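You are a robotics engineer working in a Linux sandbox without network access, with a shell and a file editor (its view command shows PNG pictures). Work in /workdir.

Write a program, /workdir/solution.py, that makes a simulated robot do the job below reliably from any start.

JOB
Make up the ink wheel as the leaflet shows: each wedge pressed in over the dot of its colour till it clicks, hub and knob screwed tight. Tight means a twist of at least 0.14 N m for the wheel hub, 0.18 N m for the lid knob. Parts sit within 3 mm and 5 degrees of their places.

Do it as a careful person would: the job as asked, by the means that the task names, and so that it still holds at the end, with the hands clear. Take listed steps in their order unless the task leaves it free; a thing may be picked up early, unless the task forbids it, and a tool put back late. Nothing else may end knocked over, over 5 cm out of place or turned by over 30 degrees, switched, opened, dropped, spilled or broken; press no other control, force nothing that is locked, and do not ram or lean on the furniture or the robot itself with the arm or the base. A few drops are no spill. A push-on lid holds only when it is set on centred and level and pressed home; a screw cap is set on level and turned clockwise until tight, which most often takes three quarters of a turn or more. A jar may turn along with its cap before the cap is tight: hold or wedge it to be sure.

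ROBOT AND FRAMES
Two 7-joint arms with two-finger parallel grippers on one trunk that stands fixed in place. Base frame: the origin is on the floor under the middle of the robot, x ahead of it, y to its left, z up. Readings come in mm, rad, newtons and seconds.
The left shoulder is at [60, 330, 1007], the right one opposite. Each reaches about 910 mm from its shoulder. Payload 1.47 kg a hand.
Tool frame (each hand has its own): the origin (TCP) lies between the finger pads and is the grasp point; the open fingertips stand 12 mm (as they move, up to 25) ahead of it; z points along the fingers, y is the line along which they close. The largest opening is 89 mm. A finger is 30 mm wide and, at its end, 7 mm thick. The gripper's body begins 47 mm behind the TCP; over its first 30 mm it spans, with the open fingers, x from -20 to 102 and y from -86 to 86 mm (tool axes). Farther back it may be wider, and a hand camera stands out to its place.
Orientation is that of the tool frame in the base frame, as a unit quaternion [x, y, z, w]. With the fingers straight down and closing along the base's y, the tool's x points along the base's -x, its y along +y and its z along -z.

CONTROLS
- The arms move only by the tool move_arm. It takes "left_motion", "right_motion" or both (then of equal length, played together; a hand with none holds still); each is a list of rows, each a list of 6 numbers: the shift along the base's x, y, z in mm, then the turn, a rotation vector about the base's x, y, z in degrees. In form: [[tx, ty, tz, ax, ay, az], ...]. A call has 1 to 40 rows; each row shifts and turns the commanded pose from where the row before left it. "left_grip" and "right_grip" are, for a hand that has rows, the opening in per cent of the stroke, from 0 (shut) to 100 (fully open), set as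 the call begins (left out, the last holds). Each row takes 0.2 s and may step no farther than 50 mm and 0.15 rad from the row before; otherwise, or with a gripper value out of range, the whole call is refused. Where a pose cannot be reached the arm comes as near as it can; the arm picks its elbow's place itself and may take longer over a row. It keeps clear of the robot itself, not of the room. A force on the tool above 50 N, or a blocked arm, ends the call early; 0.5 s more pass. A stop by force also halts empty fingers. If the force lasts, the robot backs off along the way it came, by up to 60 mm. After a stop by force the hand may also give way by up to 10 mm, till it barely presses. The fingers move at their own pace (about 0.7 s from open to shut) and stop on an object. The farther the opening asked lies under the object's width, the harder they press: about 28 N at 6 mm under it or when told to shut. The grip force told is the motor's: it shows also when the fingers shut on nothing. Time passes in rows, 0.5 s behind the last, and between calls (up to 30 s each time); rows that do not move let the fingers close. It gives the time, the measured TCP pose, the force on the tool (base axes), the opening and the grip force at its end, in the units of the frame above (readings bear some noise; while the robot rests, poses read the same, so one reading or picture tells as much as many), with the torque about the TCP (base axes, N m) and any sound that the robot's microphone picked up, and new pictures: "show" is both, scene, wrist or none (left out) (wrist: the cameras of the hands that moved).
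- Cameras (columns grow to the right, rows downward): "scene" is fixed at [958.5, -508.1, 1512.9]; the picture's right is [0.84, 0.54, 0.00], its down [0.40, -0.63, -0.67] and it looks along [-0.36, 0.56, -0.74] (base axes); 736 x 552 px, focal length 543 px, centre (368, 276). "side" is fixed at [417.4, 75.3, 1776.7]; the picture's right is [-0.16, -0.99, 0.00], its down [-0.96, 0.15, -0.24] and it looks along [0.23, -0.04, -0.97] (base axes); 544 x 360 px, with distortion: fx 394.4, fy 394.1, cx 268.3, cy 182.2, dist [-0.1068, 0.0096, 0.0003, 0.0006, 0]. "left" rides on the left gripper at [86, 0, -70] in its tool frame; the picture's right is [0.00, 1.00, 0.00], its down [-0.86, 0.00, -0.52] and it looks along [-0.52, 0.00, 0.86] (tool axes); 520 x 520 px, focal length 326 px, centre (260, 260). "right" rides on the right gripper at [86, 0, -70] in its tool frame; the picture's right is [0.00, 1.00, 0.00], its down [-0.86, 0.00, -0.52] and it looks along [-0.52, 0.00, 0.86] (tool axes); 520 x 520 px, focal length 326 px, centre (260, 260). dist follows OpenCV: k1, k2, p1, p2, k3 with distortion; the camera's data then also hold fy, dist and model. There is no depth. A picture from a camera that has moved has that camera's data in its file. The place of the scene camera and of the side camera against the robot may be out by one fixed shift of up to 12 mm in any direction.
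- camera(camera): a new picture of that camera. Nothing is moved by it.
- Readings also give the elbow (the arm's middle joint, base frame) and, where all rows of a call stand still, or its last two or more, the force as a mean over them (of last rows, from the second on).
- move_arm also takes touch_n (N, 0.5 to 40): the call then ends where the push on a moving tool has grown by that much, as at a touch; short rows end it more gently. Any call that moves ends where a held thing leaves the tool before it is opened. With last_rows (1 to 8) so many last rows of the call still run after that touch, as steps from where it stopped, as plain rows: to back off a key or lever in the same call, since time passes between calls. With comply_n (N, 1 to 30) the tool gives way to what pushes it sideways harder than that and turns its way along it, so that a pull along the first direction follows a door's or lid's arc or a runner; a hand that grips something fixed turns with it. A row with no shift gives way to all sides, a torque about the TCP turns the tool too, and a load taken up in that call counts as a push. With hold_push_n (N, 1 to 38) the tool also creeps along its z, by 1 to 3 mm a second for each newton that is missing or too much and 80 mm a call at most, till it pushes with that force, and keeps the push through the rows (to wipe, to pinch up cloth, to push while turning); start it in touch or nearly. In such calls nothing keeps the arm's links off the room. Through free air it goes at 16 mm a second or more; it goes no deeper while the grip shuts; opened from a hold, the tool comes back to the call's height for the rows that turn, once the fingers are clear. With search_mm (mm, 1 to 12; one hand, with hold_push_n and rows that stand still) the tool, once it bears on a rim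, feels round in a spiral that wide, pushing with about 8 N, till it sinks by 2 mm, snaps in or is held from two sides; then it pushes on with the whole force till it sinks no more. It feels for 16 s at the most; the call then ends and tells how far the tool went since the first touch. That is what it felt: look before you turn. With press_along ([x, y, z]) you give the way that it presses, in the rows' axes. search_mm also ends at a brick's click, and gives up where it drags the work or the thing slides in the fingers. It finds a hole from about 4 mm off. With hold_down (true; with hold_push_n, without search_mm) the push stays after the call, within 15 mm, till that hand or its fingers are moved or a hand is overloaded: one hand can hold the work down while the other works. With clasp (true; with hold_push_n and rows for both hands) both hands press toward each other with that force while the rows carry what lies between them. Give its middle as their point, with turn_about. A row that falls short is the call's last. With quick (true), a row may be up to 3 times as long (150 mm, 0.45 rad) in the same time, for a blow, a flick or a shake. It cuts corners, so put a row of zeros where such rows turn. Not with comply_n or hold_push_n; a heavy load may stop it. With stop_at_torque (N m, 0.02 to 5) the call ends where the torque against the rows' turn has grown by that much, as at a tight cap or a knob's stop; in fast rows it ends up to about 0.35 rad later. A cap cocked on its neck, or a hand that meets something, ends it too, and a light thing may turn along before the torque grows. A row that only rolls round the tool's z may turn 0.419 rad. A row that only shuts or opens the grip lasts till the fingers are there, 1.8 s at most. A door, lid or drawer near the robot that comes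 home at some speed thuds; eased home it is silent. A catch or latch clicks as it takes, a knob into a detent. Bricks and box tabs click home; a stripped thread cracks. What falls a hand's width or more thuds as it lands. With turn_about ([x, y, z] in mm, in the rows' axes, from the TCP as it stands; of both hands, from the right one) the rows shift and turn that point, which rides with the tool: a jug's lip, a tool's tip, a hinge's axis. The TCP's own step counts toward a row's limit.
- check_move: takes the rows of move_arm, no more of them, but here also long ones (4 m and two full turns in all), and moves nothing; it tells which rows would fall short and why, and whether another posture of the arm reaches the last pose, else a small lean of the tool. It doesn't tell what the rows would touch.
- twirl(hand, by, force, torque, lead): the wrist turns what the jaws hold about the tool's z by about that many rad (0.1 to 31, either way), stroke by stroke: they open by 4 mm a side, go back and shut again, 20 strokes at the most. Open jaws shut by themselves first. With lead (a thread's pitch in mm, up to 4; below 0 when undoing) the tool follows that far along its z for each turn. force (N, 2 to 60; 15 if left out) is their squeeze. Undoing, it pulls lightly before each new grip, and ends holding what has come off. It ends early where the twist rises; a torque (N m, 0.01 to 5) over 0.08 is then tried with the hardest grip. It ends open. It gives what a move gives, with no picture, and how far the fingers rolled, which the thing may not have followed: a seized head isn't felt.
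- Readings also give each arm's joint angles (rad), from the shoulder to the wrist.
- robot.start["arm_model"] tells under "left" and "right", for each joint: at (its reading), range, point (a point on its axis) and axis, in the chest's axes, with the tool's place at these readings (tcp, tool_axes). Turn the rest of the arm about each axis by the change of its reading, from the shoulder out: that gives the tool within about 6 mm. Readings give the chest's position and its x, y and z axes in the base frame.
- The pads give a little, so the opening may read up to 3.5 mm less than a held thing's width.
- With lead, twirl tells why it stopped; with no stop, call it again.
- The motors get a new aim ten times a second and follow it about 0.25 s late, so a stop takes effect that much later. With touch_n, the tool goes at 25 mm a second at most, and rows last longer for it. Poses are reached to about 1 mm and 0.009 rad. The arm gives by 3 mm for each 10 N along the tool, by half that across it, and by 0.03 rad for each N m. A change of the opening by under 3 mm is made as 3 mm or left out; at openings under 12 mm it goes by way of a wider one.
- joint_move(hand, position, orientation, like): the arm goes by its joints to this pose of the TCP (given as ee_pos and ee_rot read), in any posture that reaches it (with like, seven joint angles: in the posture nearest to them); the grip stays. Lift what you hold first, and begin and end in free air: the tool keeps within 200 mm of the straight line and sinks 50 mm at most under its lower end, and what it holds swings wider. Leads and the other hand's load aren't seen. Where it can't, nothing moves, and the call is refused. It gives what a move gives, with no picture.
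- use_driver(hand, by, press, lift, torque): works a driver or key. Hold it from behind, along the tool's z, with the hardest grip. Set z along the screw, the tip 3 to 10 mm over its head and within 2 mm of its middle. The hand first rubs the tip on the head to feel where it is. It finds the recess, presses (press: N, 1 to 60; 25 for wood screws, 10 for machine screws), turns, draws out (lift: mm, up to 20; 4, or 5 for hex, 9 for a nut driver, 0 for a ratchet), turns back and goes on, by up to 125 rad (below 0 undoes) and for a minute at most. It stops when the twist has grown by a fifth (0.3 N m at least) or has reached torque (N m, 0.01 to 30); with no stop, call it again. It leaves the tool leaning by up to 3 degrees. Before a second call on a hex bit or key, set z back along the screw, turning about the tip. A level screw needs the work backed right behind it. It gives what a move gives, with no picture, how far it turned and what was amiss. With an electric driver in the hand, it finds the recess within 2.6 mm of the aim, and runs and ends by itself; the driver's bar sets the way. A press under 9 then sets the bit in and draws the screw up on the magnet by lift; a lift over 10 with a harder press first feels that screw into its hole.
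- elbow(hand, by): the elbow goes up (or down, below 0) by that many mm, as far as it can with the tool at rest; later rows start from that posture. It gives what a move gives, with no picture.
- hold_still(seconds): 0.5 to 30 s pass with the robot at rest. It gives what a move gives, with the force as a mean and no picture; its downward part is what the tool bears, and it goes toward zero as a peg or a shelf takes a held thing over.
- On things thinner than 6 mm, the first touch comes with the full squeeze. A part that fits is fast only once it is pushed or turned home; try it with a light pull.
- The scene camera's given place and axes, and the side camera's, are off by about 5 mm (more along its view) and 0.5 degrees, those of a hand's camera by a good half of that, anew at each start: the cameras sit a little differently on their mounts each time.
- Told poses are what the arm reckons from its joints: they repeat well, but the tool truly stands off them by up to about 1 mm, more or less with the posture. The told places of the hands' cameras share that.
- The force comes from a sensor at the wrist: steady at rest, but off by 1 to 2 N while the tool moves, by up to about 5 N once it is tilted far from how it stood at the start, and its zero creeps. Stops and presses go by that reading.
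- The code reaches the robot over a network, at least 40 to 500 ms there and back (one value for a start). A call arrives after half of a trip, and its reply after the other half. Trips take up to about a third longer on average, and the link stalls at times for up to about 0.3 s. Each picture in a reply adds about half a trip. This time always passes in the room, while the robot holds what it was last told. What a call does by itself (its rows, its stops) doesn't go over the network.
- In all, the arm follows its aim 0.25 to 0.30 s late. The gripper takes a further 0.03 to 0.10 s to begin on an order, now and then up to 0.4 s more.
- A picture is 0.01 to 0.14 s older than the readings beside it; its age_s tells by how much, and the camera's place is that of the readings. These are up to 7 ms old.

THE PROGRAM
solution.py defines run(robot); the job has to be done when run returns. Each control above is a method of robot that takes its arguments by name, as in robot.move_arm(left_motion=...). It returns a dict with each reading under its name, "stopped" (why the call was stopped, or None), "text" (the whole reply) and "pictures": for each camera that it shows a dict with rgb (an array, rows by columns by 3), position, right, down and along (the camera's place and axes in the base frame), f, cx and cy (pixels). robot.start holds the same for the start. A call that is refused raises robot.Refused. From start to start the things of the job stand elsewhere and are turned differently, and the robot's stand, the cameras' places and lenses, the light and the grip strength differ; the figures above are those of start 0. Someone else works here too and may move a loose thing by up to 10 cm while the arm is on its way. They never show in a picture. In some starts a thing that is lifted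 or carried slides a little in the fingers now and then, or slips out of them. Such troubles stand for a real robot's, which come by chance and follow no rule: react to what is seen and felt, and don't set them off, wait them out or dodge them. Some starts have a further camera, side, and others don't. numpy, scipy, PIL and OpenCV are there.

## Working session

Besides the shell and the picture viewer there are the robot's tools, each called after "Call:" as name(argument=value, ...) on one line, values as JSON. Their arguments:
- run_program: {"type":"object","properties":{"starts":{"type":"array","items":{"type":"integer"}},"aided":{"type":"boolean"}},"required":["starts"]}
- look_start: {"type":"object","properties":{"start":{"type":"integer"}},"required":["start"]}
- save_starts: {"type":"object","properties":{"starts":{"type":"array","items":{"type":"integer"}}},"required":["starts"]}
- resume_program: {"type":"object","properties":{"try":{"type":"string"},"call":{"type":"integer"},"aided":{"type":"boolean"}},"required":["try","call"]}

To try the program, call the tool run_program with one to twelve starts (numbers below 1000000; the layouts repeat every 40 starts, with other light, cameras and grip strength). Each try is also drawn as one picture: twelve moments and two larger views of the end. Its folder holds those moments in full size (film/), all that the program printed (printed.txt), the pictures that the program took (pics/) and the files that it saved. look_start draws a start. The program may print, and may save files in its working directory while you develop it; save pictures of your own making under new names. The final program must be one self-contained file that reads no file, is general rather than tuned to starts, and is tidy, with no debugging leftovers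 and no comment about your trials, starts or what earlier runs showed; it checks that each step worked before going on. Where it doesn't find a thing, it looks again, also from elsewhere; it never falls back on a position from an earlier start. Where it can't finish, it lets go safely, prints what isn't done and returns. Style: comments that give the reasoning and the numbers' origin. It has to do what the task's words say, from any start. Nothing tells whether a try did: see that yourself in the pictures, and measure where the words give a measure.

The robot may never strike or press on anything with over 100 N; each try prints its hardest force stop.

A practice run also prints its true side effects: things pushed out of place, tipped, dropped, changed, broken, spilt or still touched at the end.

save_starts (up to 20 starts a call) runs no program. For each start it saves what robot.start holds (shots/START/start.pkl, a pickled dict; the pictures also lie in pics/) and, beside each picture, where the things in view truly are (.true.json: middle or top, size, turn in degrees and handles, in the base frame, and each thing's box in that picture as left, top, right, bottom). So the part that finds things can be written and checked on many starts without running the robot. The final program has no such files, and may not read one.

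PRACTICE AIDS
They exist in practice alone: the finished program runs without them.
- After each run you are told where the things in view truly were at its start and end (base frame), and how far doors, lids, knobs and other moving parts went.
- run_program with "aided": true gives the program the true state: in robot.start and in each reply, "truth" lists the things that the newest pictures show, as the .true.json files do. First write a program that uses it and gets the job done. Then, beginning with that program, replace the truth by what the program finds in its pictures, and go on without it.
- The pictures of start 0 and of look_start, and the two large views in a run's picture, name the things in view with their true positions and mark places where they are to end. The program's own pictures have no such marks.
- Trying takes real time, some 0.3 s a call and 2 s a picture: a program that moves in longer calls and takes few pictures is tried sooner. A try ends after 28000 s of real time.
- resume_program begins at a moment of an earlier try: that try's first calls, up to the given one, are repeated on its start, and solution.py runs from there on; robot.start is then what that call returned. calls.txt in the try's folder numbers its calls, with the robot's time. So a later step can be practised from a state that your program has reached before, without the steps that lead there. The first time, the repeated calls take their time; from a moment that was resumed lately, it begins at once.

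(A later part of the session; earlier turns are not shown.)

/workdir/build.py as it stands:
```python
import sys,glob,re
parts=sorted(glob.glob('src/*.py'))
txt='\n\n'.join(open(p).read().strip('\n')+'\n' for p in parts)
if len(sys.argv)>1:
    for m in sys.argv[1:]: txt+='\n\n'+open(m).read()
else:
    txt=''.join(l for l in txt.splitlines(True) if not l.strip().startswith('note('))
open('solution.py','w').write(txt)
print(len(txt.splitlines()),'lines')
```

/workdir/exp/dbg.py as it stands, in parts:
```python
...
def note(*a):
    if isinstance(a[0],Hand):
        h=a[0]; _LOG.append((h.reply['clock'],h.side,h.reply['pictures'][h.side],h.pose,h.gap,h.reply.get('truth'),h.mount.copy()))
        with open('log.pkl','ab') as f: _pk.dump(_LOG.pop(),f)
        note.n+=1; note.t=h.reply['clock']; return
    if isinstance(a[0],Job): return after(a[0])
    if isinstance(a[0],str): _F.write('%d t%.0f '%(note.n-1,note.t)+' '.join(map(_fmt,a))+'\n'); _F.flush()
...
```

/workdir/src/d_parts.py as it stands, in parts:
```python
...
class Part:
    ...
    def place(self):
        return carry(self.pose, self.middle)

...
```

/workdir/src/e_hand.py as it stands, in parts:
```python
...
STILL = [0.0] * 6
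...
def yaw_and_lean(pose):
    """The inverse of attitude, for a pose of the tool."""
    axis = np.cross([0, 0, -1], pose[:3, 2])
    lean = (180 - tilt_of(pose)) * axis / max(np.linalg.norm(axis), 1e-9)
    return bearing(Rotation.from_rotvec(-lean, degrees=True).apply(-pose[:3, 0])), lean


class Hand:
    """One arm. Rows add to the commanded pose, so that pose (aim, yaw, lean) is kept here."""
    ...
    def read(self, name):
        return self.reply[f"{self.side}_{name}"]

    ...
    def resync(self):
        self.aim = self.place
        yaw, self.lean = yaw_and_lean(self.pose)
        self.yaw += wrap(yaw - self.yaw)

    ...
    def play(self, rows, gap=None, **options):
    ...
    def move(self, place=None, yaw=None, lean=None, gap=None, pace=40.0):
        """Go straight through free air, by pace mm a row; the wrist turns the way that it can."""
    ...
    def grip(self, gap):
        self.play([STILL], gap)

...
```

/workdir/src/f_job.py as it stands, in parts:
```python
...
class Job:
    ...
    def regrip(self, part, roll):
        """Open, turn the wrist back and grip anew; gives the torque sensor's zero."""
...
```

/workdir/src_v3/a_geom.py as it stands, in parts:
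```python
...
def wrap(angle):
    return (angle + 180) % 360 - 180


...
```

View /workdir/runs/027_start48/film.png

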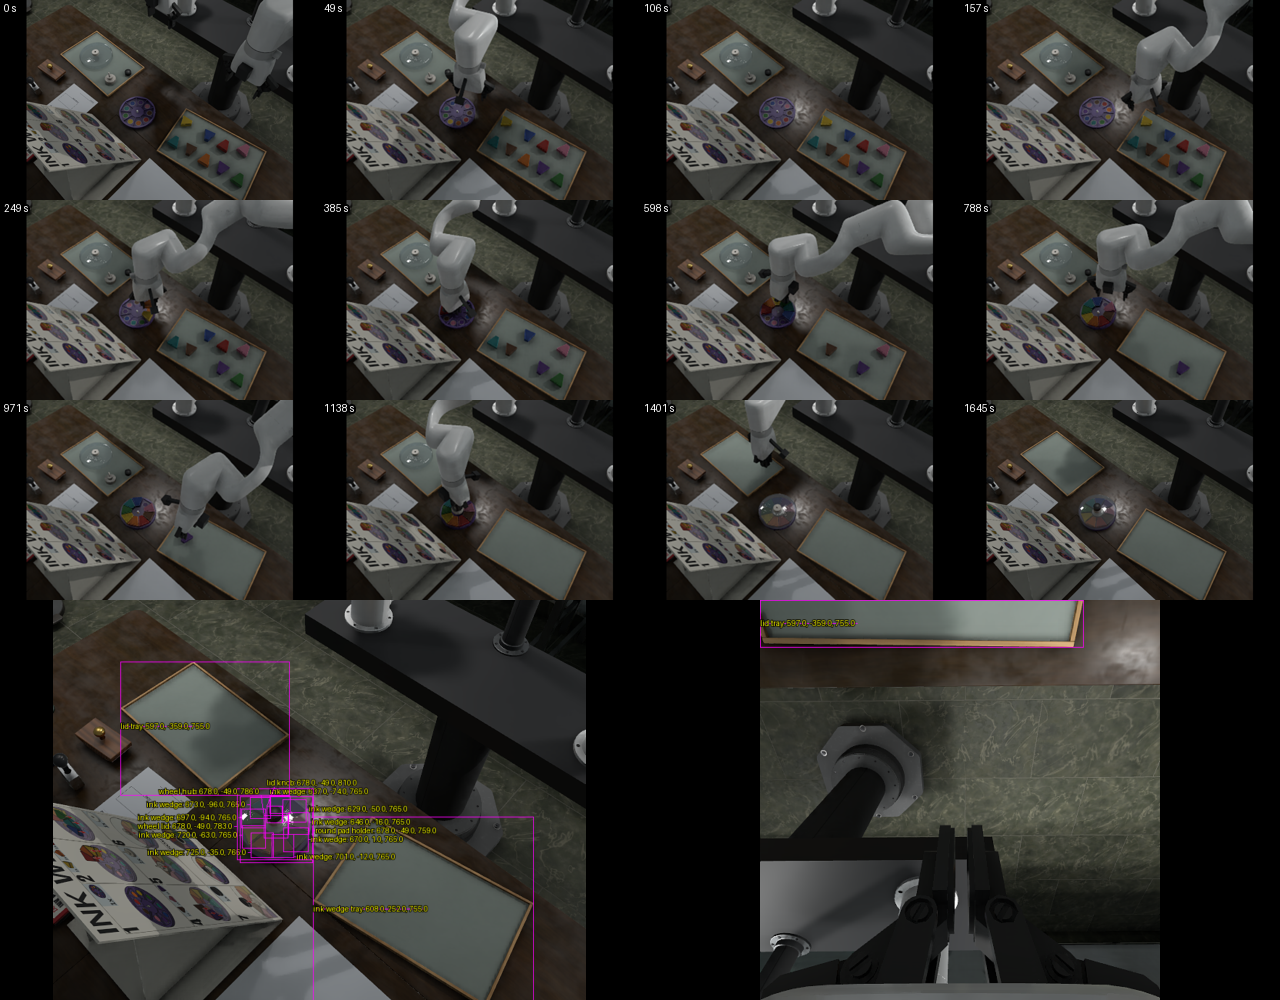

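```bash
cd /workdir && tail -45 runs/027_start47/calls.txt | cut -c1-260; grep -nE "regrip|spin|tighten|felt" runs/027_start47/notes.txt | tail -16 | cut -c1-260; ls exp; grep -l twirl exp/* runs/0*/solution.py | head
```

```text
559 1202.3 s move_arm
560 1203.3 s move_arm
561 1204.1 s move_arm
562 1214.0 s move_arm
563 1215.4 s move_arm
564 1216.4 s move_arm
565 1217.6 s move_arm
566 1225.8 s move_arm
567 1227.0 s move_arm
568 1228.7 s move_arm
569 1229.5 s move_arm
570 1231.1 s move_arm
571 1232.2 s move_arm
572 1233.0 s move_arm
573 1239.8 s move_arm
574 1240.9 s move_arm
575 1241.7 s move_arm
576 1246.1 s move_arm
577 1247.8 s move_arm
578 1248.8 s move_arm
579 1249.6 s move_arm
580 1251.4 s move_arm
581 1252.7 s move_arm
582 1253.9 s move_arm
583 1255.1 s move_arm
584 1256.3 s move_arm
585 1257.6 s move_arm
586 1258.9 s move_arm
587 1260.1 s move_arm
588 1261.4 s move_arm
589 1262.6 s move_arm
590 1263.8 s move_arm
591 1265.1 s move_arm
592 1266.3 s move_arm
593 1267.7 s move_arm
594 1269.3 s move_arm
595 1270.6 s move_arm
596 1271.6 s move_arm
597 1272.8 s move_arm
598 1277.6 s move_arm
599 1278.8 s move_arm
600 1279.8 s move_arm
601 1280.9 s move_arm
602 1281.8 s move_arm
603 1284.8 s move_arm
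168:53 t879 regrip [ 0.   -0.2   0.11] 21.90 [0.4, 0.5, 0.5] 0.02
169:53 t879 tighten 11 [0.  0.2] 0.00 27.80 []
171:53 t879 felt [637.37 -99.46 811.2 ] 0.90
184:60 t1111 regrip [ 0.4   0.4  -0.06] 28.10 [-0.3, 0.5, 0.1] 0.03
185:60 t1111 spin 299.57 [642.4 -95.8 830.7] False 28.10 []
188:60 t1111 regrip [0.3  0.2  0.04] 28.10 [-0.2, 0.5, 0.6] 0.02
189:60 t1111 spin 299.79 [641.5 -97.3 830.6] False 28.10 []
192:60 t1111 regrip [ 0.1  -0.2   0.14] 28.10 [-0.2, 0.8, -0.1] 0.02
193:60 t1111 spin 299.69 [641.6 -98.1 830.7] False 27.50 []
196:60 t1111 regrip [ 0.2  -0.3   0.14] 27.50 [-0.3, 0.5, -0.5] 0.03
197:60 t1111 spin 300.03 [641.7 -97.3 830.6] False 27.50 []
200:60 t1111 regrip [-0.1  -0.2   0.94] 27.50 [-0.4, 0.9, -0.1] 0.03
201:60 t1111 spin 240.76 [641.2 -99.1 831.4] True 27.20 ['stopped in row 30 (right hand): the torque grew by the amoun']
202:60 t1111 regrip [ 0.   -0.2   0.04] 27.20 [-0.7, 1.0, -0.1] 0.02
203:60 t1111 tighten 11 [0.   0.09 0.13 0.14 0.17 0.18 0.17 0.19 0.22 0.23 0.21 0.22 0.29] -0.80 27.90 []
205:60 t1111 felt [639.73 -98.79 818.2 ] 0.40
dbg.py
e1.py
e10.py
e11.py
e2.py
e3.py
e4.py
e5.py
e6.py
e7.py
e8.py
e9.py
runs/005_start1/solution.py
```

```bash
cd /workdir && grep -n -B3 -A6 twirl runs/005_start1/solution.py | head -60; grep -iE "twirl|rolled|twist" -A3 runs/005_start1/printed.txt | cut -c1-300 | head -30; cat exp/e6.py | head -60; tail -40 runs/020_start6/notes.txt | cut -c1-220
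```

```text
69-    for k in range(3):
70-        r=a.rel(h,[0,0,0],4,turn=-40,hold_push_n=6,stop_at_torque=0.15,tag='turn')
71-    for k in range(4):
72:        r=a.note(h,robot.twirl(hand=h,by=12.5,force=15,torque=0.2,lead=1.0),'twirl')
73-        r=robot.camera(camera='right'); print([t for t in r.get('truth',[]) if t['name'] in('wheel hub','round pad holder')])
74-    save()
twirl t132.2 right [615.2, -38.1, 804.8] [0.879, -0.476, -0.004, 0.0] F [-0.1, -0.1, 0.1] T [0.01, -0.02, 0.0] gap 32.4 0.1  ['fingers rolled: 12.497', 'strokes: 6']
[{'name': 'round pad holder', 'centre': [614.0, -39.0, 759.0], 'size': [140.0, 141.0, 19.0], 'yaw': 5.0, 'tilt': 0, 'foot_top_z': [750.0, 769.0]}, {'name': 'wheel hub', 'centre': [614.0, -39.0, 787.0], 'size': [45.0, 45.0, 53.0], 'yaw': -176.0, 'tilt': 0, 'foot_top_z': [761.0, 814.0]}]
twirl t180.6 right [615.1, -37.8, 803.2] [0.893, -0.45, -0.005, 0.0] F [-0.1, -0.3, 0.0] T [0.05, -0.02, 0.0] gap 32.4 0.1  ['fingers rolled: 12.497', 'strokes: 6']
[{'name': 'round pad holder', 'centre': [615.0, -38.0, 759.0], 'size': [140.0, 141.0, 19.0], 'yaw': 131.0, 'tilt': 0, 'foot_top_z': [750.0, 769.0]}, {'name': 'wheel hub', 'centre': [615.0, -38.0, 786.0], 'size': [45.0, 45.0, 53.0], 'yaw': -173.0, 'tilt': 0, 'foot_top_z': [759.0, 812.0]}]
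twirl t229.4 right [614.9, -38.4, 801.1] [0.907, -0.422, -0.007, 0.002] F [-0.1, -0.1, 0.1] T [0.01, -0.02, 0.0] gap 32.4 0.1  ['fingers rolled: 12.497', 'strokes: 6']
[{'name': 'round pad holder', 'centre': [615.0, -38.0, 759.0], 'size': [140.0, 141.0, 19.0], 'yaw': 146.0, 'tilt': 0, 'foot_top_z': [750.0, 769.0]}, {'name': 'wheel hub', 'centre': [615.0, -38.0, 786.0], 'size': [45.0, 45.0, 53.0], 'yaw': -166.0, 'tilt': 0, 'foot_top_z': [759.0, 812.0]}]
twirl t277.3 right [614.9, -39.4, 801.5] [0.918, -0.395, -0.011, 0.002] F [0.0, -0.2, -0.1] T [0.01, 0.0, 0.01] gap 32.4 0.1  ['fingers rolled: 12.497', 'strokes: 6']
[{'name': 'round pad holder', 'centre': [614.0, -39.0, 759.0], 'size': [140.0, 141.0, 19.0], 'yaw': 159.0, 'tilt': 0, 'foot_top_z': [750.0, 769.0]}, {'name': 'wheel hub', 'centre': [614.0, -39.0, 786.0], 'size': [45.0, 45.0, 53.0], 'yaw': -155.0, 'tilt': 0, 'foot_top_z': [759.0, 812.0]}]
LEAFLET=()
_screw=Job.screw_on
def yaws(R):
    R.play([STILL],show='wrist')
    return ' '.join('%s %d'%(t['name'][-4:],t['yaw']) for t in R.reply['truth'] if t['name'] in('round pad holder','wheel hub','wheel lid','lid knob'))
def screw(self,part,tips,torque):
    if part.name=='wheel hub': return _screw(self,part,tips,torque)
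    R=self.right; R.load=None; centre=R.place
    def regrip(tips,roll):
        axis=above(R.place,tips+tip_length(part.width)); R.grip(part.width+9); R.resync()
        R.move(axis+[0,0,10]); R.home_in(axis,6,R.yaw_at(axis,roll)); R.grip(0); R.move(above(centre,axis[2]))
    for k in range(8):
        a,st=R.twist(300,10,9,0.09)
        if st: break
        regrip(806,30)
    for push,tips in ((9,805),(12,805),(15,805),(18,805)):
        regrip(tips,120); note('push',push,yaws(R),R.read('grip_force'))
        R.play([STILL]*6,hold_push_n=push); note('  held',R.place,R.read('contact_force'))
        y0=yaw_and_lean(R.pose)[0]
        for k in range(14):
            R.play([[0,0,0,0,0,-1]]*4,hold_push_n=push); note('   ',wrap(y0-yaw_and_lean(R.pose)[0]),'T',R.read('torque')[2],'z',R.place[2],R.gap,R.read('contact_force')[2],said(R.reply))
            if R.read('torque')[2]>0.4 or R.place[2]<827.5: break
        note('  after',yaws(R)); R.resync()
    R.grip(36); R.resync(); R.move(R.aim+[0,0,30])
Job.screw_on=screw
23 t380     51.69 T 0.16 z 830.10 28.10 8.30 []
23 t380     55.67 T 0.16 z 829.80 28.10 8.90 []
23 t380   after lder 56  lid -141  hub 8 knob -52
23 t380 fell short right [649.2   -0.5  840.46] [-2.7  -0.4  -8.66] 46.76 176.10 [0.447, 0.85, 0.101, 1.183, -0.082, 1.108, -0.028]
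23 t380 push 12 lder 56  lid -141  hub 8 knob -52 27.70
23 t380   held [647.3   0.1 831.2] [-3.6, -1.9, 11.6]
23 t380     3.65 T 0.10 z 830.70 27.30 10.60 []
23 t380     7.38 T 0.19 z 830.30 26.70 10.20 []
23 t380     11.53 T 0.22 z 830.10 27.30 11.40 []
23 t380     15.29 T 0.22 z 830.00 27.30 11.00 []
23 t380     19.39 T 0.23 z 829.90 27.30 12.30 []
23 t380     23.59 T 0.21 z 829.90 27.30 13.10 []
23 t380     27.50 T 0.23 z 830.10 27.30 12.00 []
23 t380     31.70 T 0.18 z 830.10 27.30 11.40 []
23 t380     35.29 T 0.20 z 830.00 27.30 12.30 []
23 t380     39.50 T 0.22 z 830.00 27.30 10.80 []
23 t380     43.14 T 0.24 z 830.00 27.30 12.40 []
23 t380     47.35 T 0.24 z 829.60 27.30 12.30 []
23 t380     51.49 T 0.20 z 829.50 27.30 10.60 []
23 t380     55.36 T 0.28 z 829.40 27.30 12.50 []
23 t380   after lder 18  lid 176  hub -35 knob -99
23 t380 fell short right [648.8    0.7  840.46] [ -3.3   -1.9  -11.06] 47.63 175.85 [0.454, 0.855, 0.096, 1.178, -0.086, 1.114, -0.021]
23 t380 push 15 lder 18  lid 176  hub -35 knob -99 28.30
23 t380   held [649.    0.4 830.6] [-4.0, -2.5, 15.3]
23 t380     3.16 T 0.28 z 830.30 27.50 13.30 []
23 t380     7.22 T 0.22 z 829.60 28.10 14.20 []
23 t380     11.44 T 0.20 z 828.80 28.10 13.50 []
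23 t380     15.61 T 0.17 z 828.00 28.10 13.40 []
23 t380     19.46 T 0.12 z 827.00 27.50 13.30 []
23 t380   after lder 15  lid 173  hub -38 knob -103
23 t380 fell short right [649.6    1.1  840.46] [ -2.7   -2.4  -12.36] 47.42 139.42 [0.38, 0.864, 0.209, 1.183, -0.182, 1.108, -0.611]
23 t380 push 18 lder 15  lid 173  hub -38 knob -103 28.00
23 t380   held [647.9   0.3 830.7] [-4.2, -2.6, 18.6]
23 t380     3.08 T 0.28 z 830.40 27.30 17.20 []
23 t380     7.05 T 0.22 z 829.30 27.50 16.80 []
23 t380     11.53 T 0.20 z 828.00 28.10 16.60 []
23 t380     15.13 T 0.17 z 826.80 28.10 16.30 []
23 t380   after lder 13  lid 170  hub -41 knob -107
23 t380 fell short right [649.1   1.7 856.6] [ -2.8  -2.6 -14.8] 43.15 135.63 [0.375, 0.857, 0.225, 1.157, -0.185, 1.152, -0.677]
23 t380 felt 818 817.80
```

```bash
cd /workdir && cat > exp/e12.py <<'E'
LEAFLET=()
def yaws(R):
    Y={t['name']:t['yaw'] for t in R.reply['truth']}
    h=Y.get('round pad holder',np.nan); hub=Y.get('wheel hub',np.nan); k=Y.get('lid knob',np.nan)
    return 'holder %.0f hub-holder %.0f knob-hub %.0f'%(h,wrap(hub-h),wrap(k-hub))
def tighten(self,push,torque,zero,n=15,step=3):
    self.play([STILL]*6,hold_push_n=push,show='wrist'); start=self.place[2]; tw=[0]; y0=yaw_and_lean(self.pose)[0]
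    note('-- push',push,'zero',zero,'T',self.read('torque')[2]-zero,yaws(self))
    while len(tw)<=n and max(tw)<torque and self.place[2]>start-2:
        self.play([[0,0,0,0,0,-1]]*step,hold_push_n=push,show='wrist'); tw.append(self.read('torque')[2]-zero)
        note('   %.0f'%wrap(y0-yaw_and_lean(self.pose)[0]),'T',tw[-1],'Fz',self.read('contact_force')[2],'dz',self.place[2]-start,self.gap,yaws(self))
    self.play([STILL]*3); note('   rest T',self.read('torque')[2]-zero,'Fz',self.read('contact_force')[2])
    self.resync(); return max(tw)
Hand.tighten=tighten
_screw=Job.screw_on
def screw(self,part):
    _screw(self,part)
    if part.name!='lid knob': return
    hand=self.right; hand.grip(part.width+9)
    for push in (13,15,13,17):
        zero=self.regrip(part,120); hand.tighten(push,0.33,zero,8)
    hand.grip(part.width+9); hand.resync(); hand.move(hand.aim+[0,0,30])
Job.screw_on=screw
E
python3 build.py exp/dbg.py exp/e12.py
```

```text
1637 lines
```

Call:
run_program(starts=[1,12], aided=true)

```text
start 1: the program ran to its end; ended at 697 s after 352 calls; force stops 0; side effects: none; picture: runs/028_start1/film.png
truly, at the start (base frame, mm): round pad holder middle [615.0, -38.0, 759.0], turned -96.0 degrees; ink wedge middle [551.0, 262.0, 765.0], turned -100.0 degrees; ink wedge middle [638.0, 221.0, 765.0], turned -55.0 degrees; ink wedge middle [541.0, 137.0, 765.0], turned -10.0 degrees; ink wedge middle [648.0, 341.0, 765.0], turned 20.0 degrees; ink wedge middle [626.0, 104.0, 765.0], turned 65.0 degrees; ink wedge middle [541.0, 203.0, 765.0], turned -70.0 degrees; ink wedge middle [630.0, 282.0, 765.0], turned -40.0 degrees; ink wedge middle [555.0, 328.0, 765.0], turned 5.0 degrees; ink wedge middle [619.0, 159.0,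 765.0], turned 50.0 degrees; wheel lid middle [613.0, -343.0, 773.0], turned -89.0 degrees; wheel hub middle [656.0, -219.0, 781.0], turned -59.0 degrees; lid knob middle [582.0, -166.0, 764.0], turned 79.0 degrees; ink wedge tray middle [590.0, 230.0, 755.0], turned -95.0 degrees; lid tray middle [612.0, -308.0, 755.0], turned -89.0 degrees
truly, at the end (base frame, mm): round pad holder middle [622.0, -34.0, 759.0], turned -158.0 degrees; ink wedge middle [551.0, 262.0, 765.0], turned -100.0 degrees; ink wedge middle [638.0, 221.0, 765.0], turned -55.0 degrees; ink wedge middle [541.0, 137.0, 765.0], turned -10.0 degrees; ink wedge middle [648.0, 341.0, 765.0], turned 20.0 degrees; ink wedge middle [626.0, 104.0, 765.0], turned 65.0 degrees; ink wedge middle [541.0, 203.0, 765.0], turned -70.0 degrees; ink wedge middle [630.0, 282.0, 765.0], turned -40.0 degrees; ink wedge middle [555.0, 328.0, 765.0], turned 5.0 degrees; ink wedge middle [619.0, 159.0, 765.0], turned 50.0 degrees; wheel lid middle [622.0, -33.0, 783.0], turned -72.0 degrees; wheel hub middle [622.0, -34.0, 786.0], turned -44.0 degrees; lid knob middle [622.0, -34.0, 810.0], turned 60.0 degrees; lid tray middle [612.0, -308.0, 755.0], turned -89.0 degrees; ink wedge tray middle [590.0, 230.0, 755.0], turned -95.0 degrees; rocker blotter middle [780.0, -465.0, 778.0], turned -84.0 degrees
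The ink wheel is made up.

start 12: the program crashed; ended at 206 s after 89 calls; force stops 0; side effects: ink hub is still touched; picture: runs/028_start12/film.png
truly, at the start (base frame, mm): round pad holder middle [633.0, -32.0, 759.0], turned -74.0 degrees; ink wedge middle [481.0, 300.0, 765.0], turned -95.0 degrees; ink wedge middle [572.0, 267.0, 765.0], turned -50.0 degrees; ink wedge middle [483.0, 175.0, 765.0], turned -5.0 degrees; ink wedge middle [571.0, 388.0, 765.0], turned 25.0 degrees; ink wedge middle [570.0, 150.0, 765.0], turned 70.0 degrees; ink wedge middle [477.0, 241.0, 765.0], turned -65.0 degrees; ink wedge middle [559.0, 327.0, 765.0], turned -35.0 degrees; ink wedge middle [492.0, 401.0, 765.0], turned -85.0 degrees; ink wedge middle [559.0, 204.0, 765.0], turned 55.0 degrees; wheel lid middle [534.0, -405.0, 773.0], turned 179.0 degrees; wheel hub middle [608.0, -214.0, 781.0], turned -48.0 degrees; lid knob middle [520.0, -264.0, 764.0], turned 62.0 degrees; ink wedge tray middle [524.0, 272.0, 755.0], turned -90.0 degrees; lid tray middle [561.0, -346.0, 755.0], turned -94.0 degrees; ink wheel leaflet middle [880.0, -45.0, 943.0], turned -90.0 degrees
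truly, at the end (base frame, mm): round pad holder middle [634.0, -31.0, 759.0], turned -69.0 degrees; ink wedge middle [481.0, 300.0, 765.0], turned -95.0 degrees; ink wedge middle [572.0, 267.0, 765.0], turned -50.0 degrees; ink wedge middle [483.0, 175.0, 765.0], turned -5.0 degrees; ink wedge middle [571.0, 388.0, 765.0], turned 25.0 degrees; ink wedge middle [570.0, 150.0, 765.0], turned 70.0 degrees; ink wedge middle [477.0, 241.0, 765.0], turned -65.0 degrees; ink wedge middle [559.0, 327.0, 765.0], turned -35.0 degrees; ink wedge middle [492.0, 401.0, 765.0], turned -85.0 degrees; ink wedge middle [559.0, 204.0, 765.0], turned 55.0 degrees; wheel lid middle [534.0, -405.0, 773.0], turned 179.0 degrees; wheel hub middle [634.0, -31.0, 786.0], turned 43.0 degrees; lid knob middle [520.0, -264.0, 764.0], turned 62.0 degrees; ink wheel leaflet middle [880.0, -45.0, 943.0], turned -90.0 degrees; invoice middle [805.0, -275.0, 750.0], its own corners [[696.0, -207.0, 750.0], [704.0, -354.0, 750.0], [914.0, -343.0, 750.0], [906.0, -196.0, 750.0]], 100% lying open; ink wedge tray middle [524.0, 272.0, 755.0], turned -90.0 degrees
Traceback (most recent call last):
  File "solution.py", line 1570, in run
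    job.perform(*steps[0][1:])
    ~~~~~~~~~~~^^^^^^^^^^^^^^^
  File "solution.py", line 1549, in perform
    return step(part)
  File "solution.py", line 1631, in screw
    _screw(self,part)
    ~~~~~~^^^^^^^^^^^
  File "solution.py", line 1501, in screw_on
    twist = max(twist, hand.tighten(pushes[0], part.torque + 0.06, zero))
                       ~~~~~~~~~~~~^^^^^^^^^^^^^^^^^^^^^^^^^^^^^^^^^^^^^
  File "solution.py", line 1622, in tighten
    note('-- push',push,'zero',zero,'T',self.read('torque')[2]-zero,yaws(self))
                                                                    ~~~~^^^^^^
  File "solution.py", line 1617, in yaws
    Y={t['name']:t['yaw'] for t in R.reply['truth']}
                 ~^^^^^^^
KeyError: 'yaw'
```

```bash
cd /workdir && ls && ls runs | tail -8 && cat runs/028_start1/notes.txt | tail -80; cat exp/e12.py
```

```text
a1.py
a10.py
a11.py
a12.py
a13.py
a14.py
a15.py
a16.py
a17.py
a18.py
a19.py
a2.py
a20.py
a21.py
a22.py
a23.py
a24.py
a25.py
a26.py
a27.py
a28.py
a29.py
a3.py
a4.py
a5.py
a6.py
a7.py
a8.py
a9.py
base0.py
build.py
cal_r1.npy
cases.py
chk1.py
dev.py
exp
m1.py
m2.py
m3.py
mont.py
ortho.py
pics
runs
shots
show1.py
solution.py
src
src_v1
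src_v2
src_v3
start0
t1.py
t2.py
t3.py
t4.py
t5.py
t6.py
t7.py
truth.py
v
vis0.py
027_start42
027_start43
027_start44
027_start45
027_start47
027_start48
028_start1
028_start12
17 t341 regrip [-0.1   0.3  -0.16] 28.10 [-0.6, 0.3, 0.0] 0.01
17 t341 -- push 10 zero 0.01 T 0.00 holder -103 hub-holder 114 knob-hub 109
17 t341    3 T 0.17 Fz 9.00 dz -0.30 28.10 holder -104 hub-holder 114 knob-hub 109
17 t341    6 T 0.16 Fz 8.60 dz -0.60 27.70 holder -105 hub-holder 114 knob-hub 110
17 t341    9 T 0.09 Fz 9.20 dz -0.90 27.70 holder -105 hub-holder 114 knob-hub 110
17 t341    12 T 0.08 Fz 8.70 dz -1.30 27.30 holder -105 hub-holder 114 knob-hub 109
17 t341    15 T 0.19 Fz 8.90 dz -1.70 27.30 holder -105 hub-holder 114 knob-hub 109
17 t341    18 T 0.19 Fz 9.20 dz -1.90 27.30 holder -107 hub-holder 114 knob-hub 109
17 t341    20 T 0.20 Fz 10.10 dz -2.00 27.30 holder -109 hub-holder 114 knob-hub 109
17 t341    rest T 0.11 Fz 10.10
17 t341 fell short right [620.   -33.   843.96] [-2.2  -2.6  -8.56] 87.96 140.54 [0.316, 0.691, 0.225, 1.463, -0.166, 1.007, -0.588] [-0.6, 0.2, -0.3]
17 t341 regrip [0.3  0.   0.14] 28.10 [-0.8, 0.1, -0.2] 0.01
17 t341 -- push 13 zero 0.01 T 0.01 holder -109 hub-holder 114 knob-hub 108
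17 t341    3 T 0.23 Fz 12.70 dz 0.00 28.10 holder -111 hub-holder 114 knob-hub 109
17 t341    6 T 0.19 Fz 12.30 dz -0.50 28.10 holder -112 hub-holder 114 knob-hub 109
17 t341    9 T 0.18 Fz 13.00 dz -1.00 28.10 holder -112 hub-holder 114 knob-hub 108
17 t341    12 T 0.14 Fz 12.90 dz -1.80 28.10 holder -112 hub-holder 114 knob-hub 108
17 t341    15 T 0.07 Fz 11.40 dz -2.20 27.70 holder -112 hub-holder 114 knob-hub 108
17 t341    rest T 0.06 Fz 11.90
17 t341 fell short right [621.6  -33.5  843.96] [ -2.4   -2.   -10.36] 87.53 134.77 [0.305, 0.696, 0.241, 1.461, -0.187, 1.004, -0.684] [-0.7, 0.3, -0.3]
17 t341 regrip [-0.1   0.2  -0.36] 27.70 [-0.6, 0.2, 0.0] 0.01
17 t341 -- push 9 zero 0.01 T 0.01 holder -112 hub-holder 114 knob-hub 108
17 t341    2 T 0.15 Fz 9.10 dz -0.10 27.70 holder -114 hub-holder 114 knob-hub 108
17 t341    5 T 0.18 Fz 8.70 dz -0.20 27.70 holder -117 hub-holder 114 knob-hub 108
17 t341    8 T 0.18 Fz 8.50 dz -0.30 27.70 holder -120 hub-holder 114 knob-hub 108
17 t341    11 T 0.20 Fz 8.70 dz -0.30 27.70 holder -122 hub-holder 114 knob-hub 107
17 t341    14 T 0.18 Fz 8.60 dz -0.30 27.70 holder -125 hub-holder 114 knob-hub 107
17 t341    17 T 0.14 Fz 8.60 dz -0.30 27.70 holder -128 hub-holder 114 knob-hub 107
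17 t341    20 T 0.17 Fz 8.40 dz -0.50 27.70 holder -130 hub-holder 113 knob-hub 107
17 t341    23 T 0.19 Fz 8.80 dz -0.50 27.70 holder -133 hub-holder 114 knob-hub 106
17 t341    26 T 0.19 Fz 8.80 dz -0.50 27.70 holder -136 hub-holder 114 knob-hub 106
17 t341    30 T 0.18 Fz 8.60 dz -0.40 27.70 holder -139 hub-holder 114 knob-hub 106
17 t341    32 T 0.19 Fz 9.10 dz -0.40 27.70 holder -142 hub-holder 114 knob-hub 106
17 t341    35 T 0.20 Fz 9.00 dz -0.40 27.70 holder -144 hub-holder 114 knob-hub 106
17 t341    38 T 0.20 Fz 9.00 dz -0.50 27.70 holder -147 hub-holder 114 knob-hub 106
17 t341    41 T 0.21 Fz 9.00 dz -0.50 27.70 holder -150 hub-holder 114 knob-hub 106
17 t341    44 T 0.18 Fz 9.10 dz -0.50 27.70 holder -153 hub-holder 114 knob-hub 106
17 t341    rest T 0.16 Fz 9.30
17 t341 fell short right [620.7  -34.   843.96] [-2.8  -1.7  -7.76] 87.81 164.66 [0.374, 0.682, 0.147, 1.463, -0.103, 1.004, -0.201] [-0.6, 0.3, -0.4]
17 t341 regrip [ 0.5   0.1  -0.56] 27.70 [-0.7, 0.5, 0.0] 0.00
17 t341 -- push 12 zero 0.00 T -0.02 holder -153 hub-holder 114 knob-hub 106
17 t341    3 T 0.03 Fz 12.40 dz -0.40 27.30 holder -153 hub-holder 114 knob-hub 106
17 t341    6 T 0.17 Fz 10.10 dz -0.70 27.30 holder -153 hub-holder 114 knob-hub 105
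17 t341    9 T 0.23 Fz 11.00 dz -1.00 27.30 holder -154 hub-holder 114 knob-hub 105
17 t341    11 T 0.25 Fz 10.90 dz -1.20 27.30 holder -156 hub-holder 114 knob-hub 105
17 t341    rest T 0.14 Fz 10.90
17 t341 fell short right [621.4 -33.3 860.1] [ -2.2  -2.5 -10.4] 84.36 131.68 [0.298, 0.677, 0.253, 1.445, -0.19, 1.038, -0.726] [-0.9, 0.3, -0.4]
17 t341 felt [618.4  -35.69 818.2 ] 0.50
17 t341 regrip [0.5  0.1  0.44] 28.10 [-0.5, 0.3, 0.2] 0.01
17 t341 -- push 13 zero 0.01 T 0.00 holder -156 hub-holder 114 knob-hub 105
17 t341    2 T 0.09 Fz 11.30 dz -0.50 27.70 holder -156 hub-holder 114 knob-hub 104
17 t341    6 T 0.05 Fz 11.60 dz -1.10 27.70 holder -156 hub-holder 114 knob-hub 104
17 t341    9 T 0.10 Fz 12.20 dz -1.60 27.30 holder -156 hub-holder 114 knob-hub 104
17 t341    11 T 0.20 Fz 12.30 dz -2.00 27.30 holder -157 hub-holder 114 knob-hub 105
17 t341    rest T 0.12 Fz 12.20
17 t341 fell short right [620.3  -33.7  843.96] [ -1.7   -1.4  -10.36] 88.03 131.53 [0.295, 0.7, 0.253, 1.457, -0.188, 1.009, -0.73] [-0.8, 0.4, -0.5]
17 t341 regrip [-0.1  -0.3   0.64] 28.10 [-0.6, 0.4, 0.1] 0.00
17 t341 -- push 15 zero 0.00 T -0.02 holder -156 hub-holder 114 knob-hub 104
17 t341    3 T 0.11 Fz 14.30 dz -0.50 27.70 holder -157 hub-holder 114 knob-hub 104
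17 t341    6 T 0.07 Fz 14.40 dz -1.10 27.70 holder -157 hub-holder 114 knob-hub 104
17 t341    9 T 0.03 Fz 14.40 dz -1.80 27.30 holder -157 hub-holder 114 knob-hub 104
17 t341    12 T 0.19 Fz 14.70 dz -2.40 27.30 holder -157 hub-holder 114 knob-hub 104
17 t341    rest T 0.11 Fz 14.50
17 t341 fell short right [621.3  -33.8  843.96] [ -2.4   -2.   -11.36] 86.19 131.48 [0.298, 0.702, 0.251, 1.456, -0.195, 1.009, -0.733] [-0.7, 0.3, -0.3]
17 t341 regrip [-0.4  -0.3  -0.16] 28.10 [-1.1, 0.3, -0.2] 0.01
17 t341 -- push 13 zero 0.01 T -0.01 holder -157 hub-holder 114 knob-hub 104
17 t341    2 T 0.15 Fz 11.50 dz -0.60 28.10 holder -158 hub-holder 114 knob-hub 104
17 t341    6 T 0.09 Fz 11.70 dz -1.10 27.70 holder -158 hub-holder 114 knob-hub 104
17 t341    9 T 0.01 Fz 11.30 dz -1.80 27.30 holder -158 hub-holder 114 knob-hub 104
17 t341    11 T 0.14 Fz 11.80 dz -2.20 27.30 holder -158 hub-holder 114 knob-hub 104
17 t341    rest T 0.09 Fz 11.70
17 t341 fell short right [620.5  -33.9  843.96] [ -2.6   -2.2  -10.36] 87.67 131.67 [0.295, 0.698, 0.253, 1.461, -0.188, 1.009, -0.728] [-0.7, 0.4, -0.3]
17 t341 regrip [0.3  0.2  0.04] 28.10 [-0.9, 0.3, 0.1] 0.00
17 t341 -- push 17 zero 0.00 T 0.00 holder -158 hub-holder 114 knob-hub 104
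17 t341    3 T 0.09 Fz 15.80 dz -0.50 28.10 holder -158 hub-holder 114 knob-hub 104
17 t341    6 T 0.02 Fz 16.40 dz -1.70 27.70 holder -158 hub-holder 114 knob-hub 104
17 t341    9 T -0.01 Fz 16.20 dz -2.50 27.30 holder -158 hub-holder 114 knob-hub 104
17 t341    rest T -0.01 Fz 16.00
17 t341 fell short right [622.3 -33.7 859.2] [ -4.1  -1.8 -12.4] 83.62 129.08 [0.288, 0.679, 0.265, 1.454, -0.194, 1.03, -0.777] [-0.8, 0.3, -0.2]
17 t341 PRINT The ink wheel is made up.
LEAFLET=()
def yaws(R):
    Y={t['name']:t['yaw'] for t in R.reply['truth']}
    h=Y.get('round pad holder',np.nan); hub=Y.get('wheel hub',np.nan); k=Y.get('lid knob',np.nan)
    return 'holder %.0f hub-holder %.0f knob-hub %.0f'%(h,wrap(hub-h),wrap(k-hub))
def tighten(self,push,torque,zero,n=15,step=3):
    self.play([STILL]*6,hold_push_n=push,show='wrist'); start=self.place[2]; tw=[0]; y0=yaw_and_lean(self.pose)[0]
    note('-- push',push,'zero',zero,'T',self.read('torque')[2]-zero,yaws(self))
    while len(tw)<=n and max(tw)<torque and self.place[2]>start-2:
        self.play([[0,0,0,0,0,-1]]*step,hold_push_n=push,show='wrist'); tw.append(self.read('torque')[2]-zero)
        note('   %.0f'%wrap(y0-yaw_and_lean(self.pose)[0]),'T',tw[-1],'Fz',self.read('contact_force')[2],'dz',self.place[2]-start,self.gap,yaws(self))
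    self.play([STILL]*3); note('   rest T',self.read('torque')[2]-zero,'Fz',self.read('contact_force')[2])
    self.resync(); return max(tw)
Hand.tighten=tighten
_screw=Job.screw_on
def screw(self,part):
    _screw(self,part)
    if part.name!='lid knob': return
    hand=self.right; hand.grip(part.width+9)
    for push in (13,15,13,17):
        zero=self.regrip(part,120); hand.tighten(push,0.33,zero,8)
    hand.grip(part.width+9); hand.resync(); hand.move(hand.aim+[0,0,30])
Job.screw_on=screw
```

```bash
cd /workdir && wc -l src/*.py && cat src/e_hand.py
```

```text
   72 src/a_geom.py
  125 src/b_shapes.py
  245 src/c_vision.py
  211 src/d_parts.py
  207 src/e_hand.py
  706 src/f_job.py
 1566 total
DOWN = Rotation.from_quat([0, 1, 0, 0])
STILL = [0.0] * 6
CAMERA = (86.25, 0, -69.9)  # a hand's camera in the tool's frame


class Setback(Exception):
    """A try at a step went wrong; the step looks again and starts over."""


class Stuck(Exception):
    """The job can't go on."""


def attitude(yaw, lean=(0, 0, 0)):
    """Fingers down with the camera looking toward yaw, then leant by a rotation vector."""
    return Rotation.from_rotvec(lean, degrees=True) * Rotation.from_euler("z", yaw, degrees=True) * DOWN


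def yaw_and_lean(pose):
    """The inverse of attitude, for a pose of the tool."""
    axis = np.cross([0, 0, -1], pose[:3, 2])
    lean = (180 - tilt_of(pose)) * axis / max(np.linalg.norm(axis), 1e-9)
    return bearing(Rotation.from_rotvec(-lean, degrees=True).apply(-pose[:3, 0])), lean


class Hand:
    """One arm. Rows add to the commanded pose, so that pose (aim, yaw, lean) is kept here."""

    def __init__(self, robot, side):
        self.robot, self.side = robot, side
        self.sign = 1 if side == "left" else -1
        self.shoulder = np.add(robot.start["chest position"], robot.start["arm_model"][side]["point"][0])
        self.reply = robot.start
        self.mount, self.shifts = np.zeros(6), []
        # The part in the fingers, its pose in the tool's frame, and its width between them.
        self.held, self.load, self.width = None, None, None
        self.yaw = self.yaw_at(self.place, np.degrees(self.read("joint angles")[6]) + 180)
        self.resync()

    def read(self, name):
        return self.reply[f"{self.side}_{name}"]

    @property
    def place(self):
        return np.array(self.read("ee_pos"), float)

    @property
    def pose(self):
        return frame(self.place, turn=Rotation.from_quat(self.read("ee_rot")))

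    @property
    def gap(self):
        return self.read("finger_gap")

    def resync(self):
        self.aim = self.place
        yaw, self.lean = yaw_and_lean(self.pose)
        self.yaw += wrap(yaw - self.yaw)

    def azimuth(self, place):
        return bearing(np.asarray(place)[:2] - self.shoulder[:2])

    def roll(self, place, yaw):
        """About where the last joint stands: 180 with the camera on the far side, 0 and 360 at its ends."""
        return (self.sign * (yaw - self.azimuth(place))) % 360

    def yaw_at(self, place, roll):
        return self.azimuth(place) + self.sign * roll

    def outward(self, place, angle):
        """The lean that points the fingers away from the shoulder."""
        return angle * heading(self.azimuth(place) - 90)

    def slack(self, place, lean=(0, 0, 0)):
        """How many mm of reach are left. By the arm's model its wrist lies 247 mm behind the TCP
        and 76 mm off the tool's axis, and gets 649 mm from the shoulder."""
        along = Rotation.from_rotvec(lean, degrees=True).apply([0, 0, -1])
        v = np.asarray(place) - 247 * along - self.shoulder
        ahead = v @ along
        return 649 - np.hypot(ahead, np.linalg.norm(v - ahead * along) - 76)

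    def lean_for(self, place):
        """The least lean that reaches a place."""
        leans = [self.outward(place, angle) for angle in range(41)]
        return next((lean for lean in leans if self.slack(place, lean) >= SPARE), leans[-1])

    def play(self, rows, gap=None, **options):
        if gap is not None:
            options[self.side + "_grip"] = float(np.clip(100 * gap / OPEN, 0, 100))
        self.reply = self.robot.move_arm(**{self.side + "_motion": rows}, **options)
        stopped = self.reply["stopped"] or ""
        if "left the tool" in stopped or (self.held and self.gap < self.width - 6):
            self.resync()
            raise Setback("it slipped out of the fingers")
        return bool(stopped)

    def move(self, place=None, yaw=None, lean=None, gap=None, pace=40.0):
        """Go straight through free air, by pace mm a row; the wrist turns the way that it can."""
        place = self.aim if place is None else np.array(place, float)
        lean = self.lean if lean is None else np.array(lean, float)
        yaw = self.yaw if yaw is None else self.yaw_at(place, self.roll(place, yaw))
        swing = abs(yaw - self.yaw) + np.linalg.norm(lean - self.lean)
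        count = int(max(1, np.ceil(np.linalg.norm(place - self.aim) / pace), np.ceil(swing / 8)))
        turns = [attitude(self.yaw + s * (yaw - self.yaw), self.lean + s * (lean - self.lean))
                 for s in np.linspace(0, 1, count + 1)]
        rows = [np.r_[(place - self.aim) / count, (b * a.inv()).as_rotvec(degrees=True)].tolist()
                for a, b in zip(turns, turns[1:])]
        start = self.yaw
        for first in range(0, count, 40):
            self.yaw = start + (yaw - start) * min(first + 20, (first + count) / 2) / count
            if self.play(rows[first:first + 40], gap):
                self.resync()
                raise Setback("the hand met something on its way")
        self.aim, self.yaw, self.lean = place, yaw, lean
        if np.linalg.norm(self.place - place) > 2:
            self.play([STILL] * 3)
        if np.linalg.norm(self.place - place) > 2.5:
            note("fell short", self.side, place, self.place - place, self.slack(place, lean), self.roll(place, yaw), self.read("joint angles"), self.read("contact_force"))
            self.resync()

    def jump(self, place, roll):
        """Go by the joints to a high, free place, into the posture with the elbow on top."""
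        place = np.array(place, float)
        yaw = self.yaw_at(place, roll)
        like = [np.radians(-self.sign * self.azimuth(place)), 0, 0, 1.8, 0, 1.3, np.radians(roll - 180)]
        try:
            self.reply = self.robot.joint_move(hand=self.side, position=place.tolist(),
                                               orientation=attitude(yaw).as_quat().tolist(), like=like)
        except self.robot.Refused as refusal:
            raise Setback("the arm can't change its posture") from refusal
        self.yaw = yaw
        self.resync()
        note("jump", self.side, place, self.place - place, self.read("joint angles"), said(self.reply))

    def home_in(self, place, rise, yaw, lean=(0, 0, 0), force=3, tolerance=0.7):
        """Come to a place exactly, along the fingers from rise before it; tells whether a touch came first.

        The arm keeps to its line best in slow descents, mostly to 0.4 mm; what is left is steered out.
        """
        along = attitude(yaw, lean).apply([0, 0, 1])
        for allowance in (1, 1, 1.2, 1.4, 1.7, 2.1):
            self.move(place - rise * along, yaw, lean)
            if apart(self.place, place - rise * along) < 3:
                touched = self.touch(place[2], force, 1, along)
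                if touched or apart(self.place, place) < allowance * tolerance:
                    return touched
            note("off", self.place - place)
            self.aim[:2] = self.place[:2]
        raise Setback("the arm does not get there")

    def touch(self, z, force, step=0.8, way=(0, 0, -1)):
        """Sink toward height z till the push has grown by force; tells whether it did."""
        slope = np.array(way) / -way[2]
        while self.aim[2] > z + 0.01:
            count = int(min(40, np.ceil((self.aim[2] - z) / step)))
            row = slope * min(step, (self.aim[2] - z) / count)
            if self.play([[*row.tolist(), 0, 0, 0]] * count, touch_n=force):
                self.aim = self.aim + slope * (self.aim[2] - self.place[2])
                return True
            self.aim = self.aim + count * row
        return False

    def press(self, force):
        """Push down with this force from where the fingers touch; tells whether it snapped.

        Under 22 N the arm gives outward by about 2 mm and would take the work along, so the rows slant back.
        """
        back = -0.2 * heading(self.azimuth(self.aim))
        self.play([[back[0], back[1], -0.8, 0, 0, 0]] * 25, touch_n=force)
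        self.resync()
        return "snap" in self.reply["text"]

    def grip(self, gap):
        self.play([STILL], gap)

    def release(self, gap):
        self.held = None
        self.grip(gap)

    def spin(self):
        """A long clockwise stroke; tells whether the twist rose above the 0.04 N m of a free thread."""
        stopped = self.play([STILL] * 4 + [[0, 0, 0, 0, 0, -10]] * 30, hold_push_n=9, stop_at_torque=0.09)
        note("spin", wrap(self.yaw - yaw_and_lean(self.pose)[0]) % 360, self.place, stopped, self.gap, said(self.reply))
        self.yaw -= 150
        self.resync()
        return stopped

    def tighten(self, push, torque, zero):
        """Turn clockwise by 3 degrees at a time, till that torque or a slide; gives the most that was read."""
        self.play([STILL] * 6, hold_push_n=push)
        start, twists = self.place[2], [0]
        while len(twists) < 16 and max(twists) < torque and self.place[2] > start - 2:
            self.play([[0, 0, 0, 0, 0, -1]] * 3, hold_push_n=push)
            twists.append(self.read("torque")[2] - zero)
        note("tighten", push, np.array(twists), self.place[2] - start, self.read("grip_force"), said(self.reply))
        self.resync()
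        return max(twists)

    def look(self):
        self.play([STILL], show="wrist")
        picture = self.reply["pictures"][self.side]
        # The told camera stands off the told tool by a steady shift of up to 1 mm. It is taken out,
        # or it would count twice whenever the hand turns round between picking and placing.
        self.shifts.append(picture["position"] - carry(self.pose, CAMERA))
        picture["position"] = picture["position"] - np.mean(self.shifts, 0)
        note(self)
        return View(picture, self.pose, self.gap, self.mount)
```

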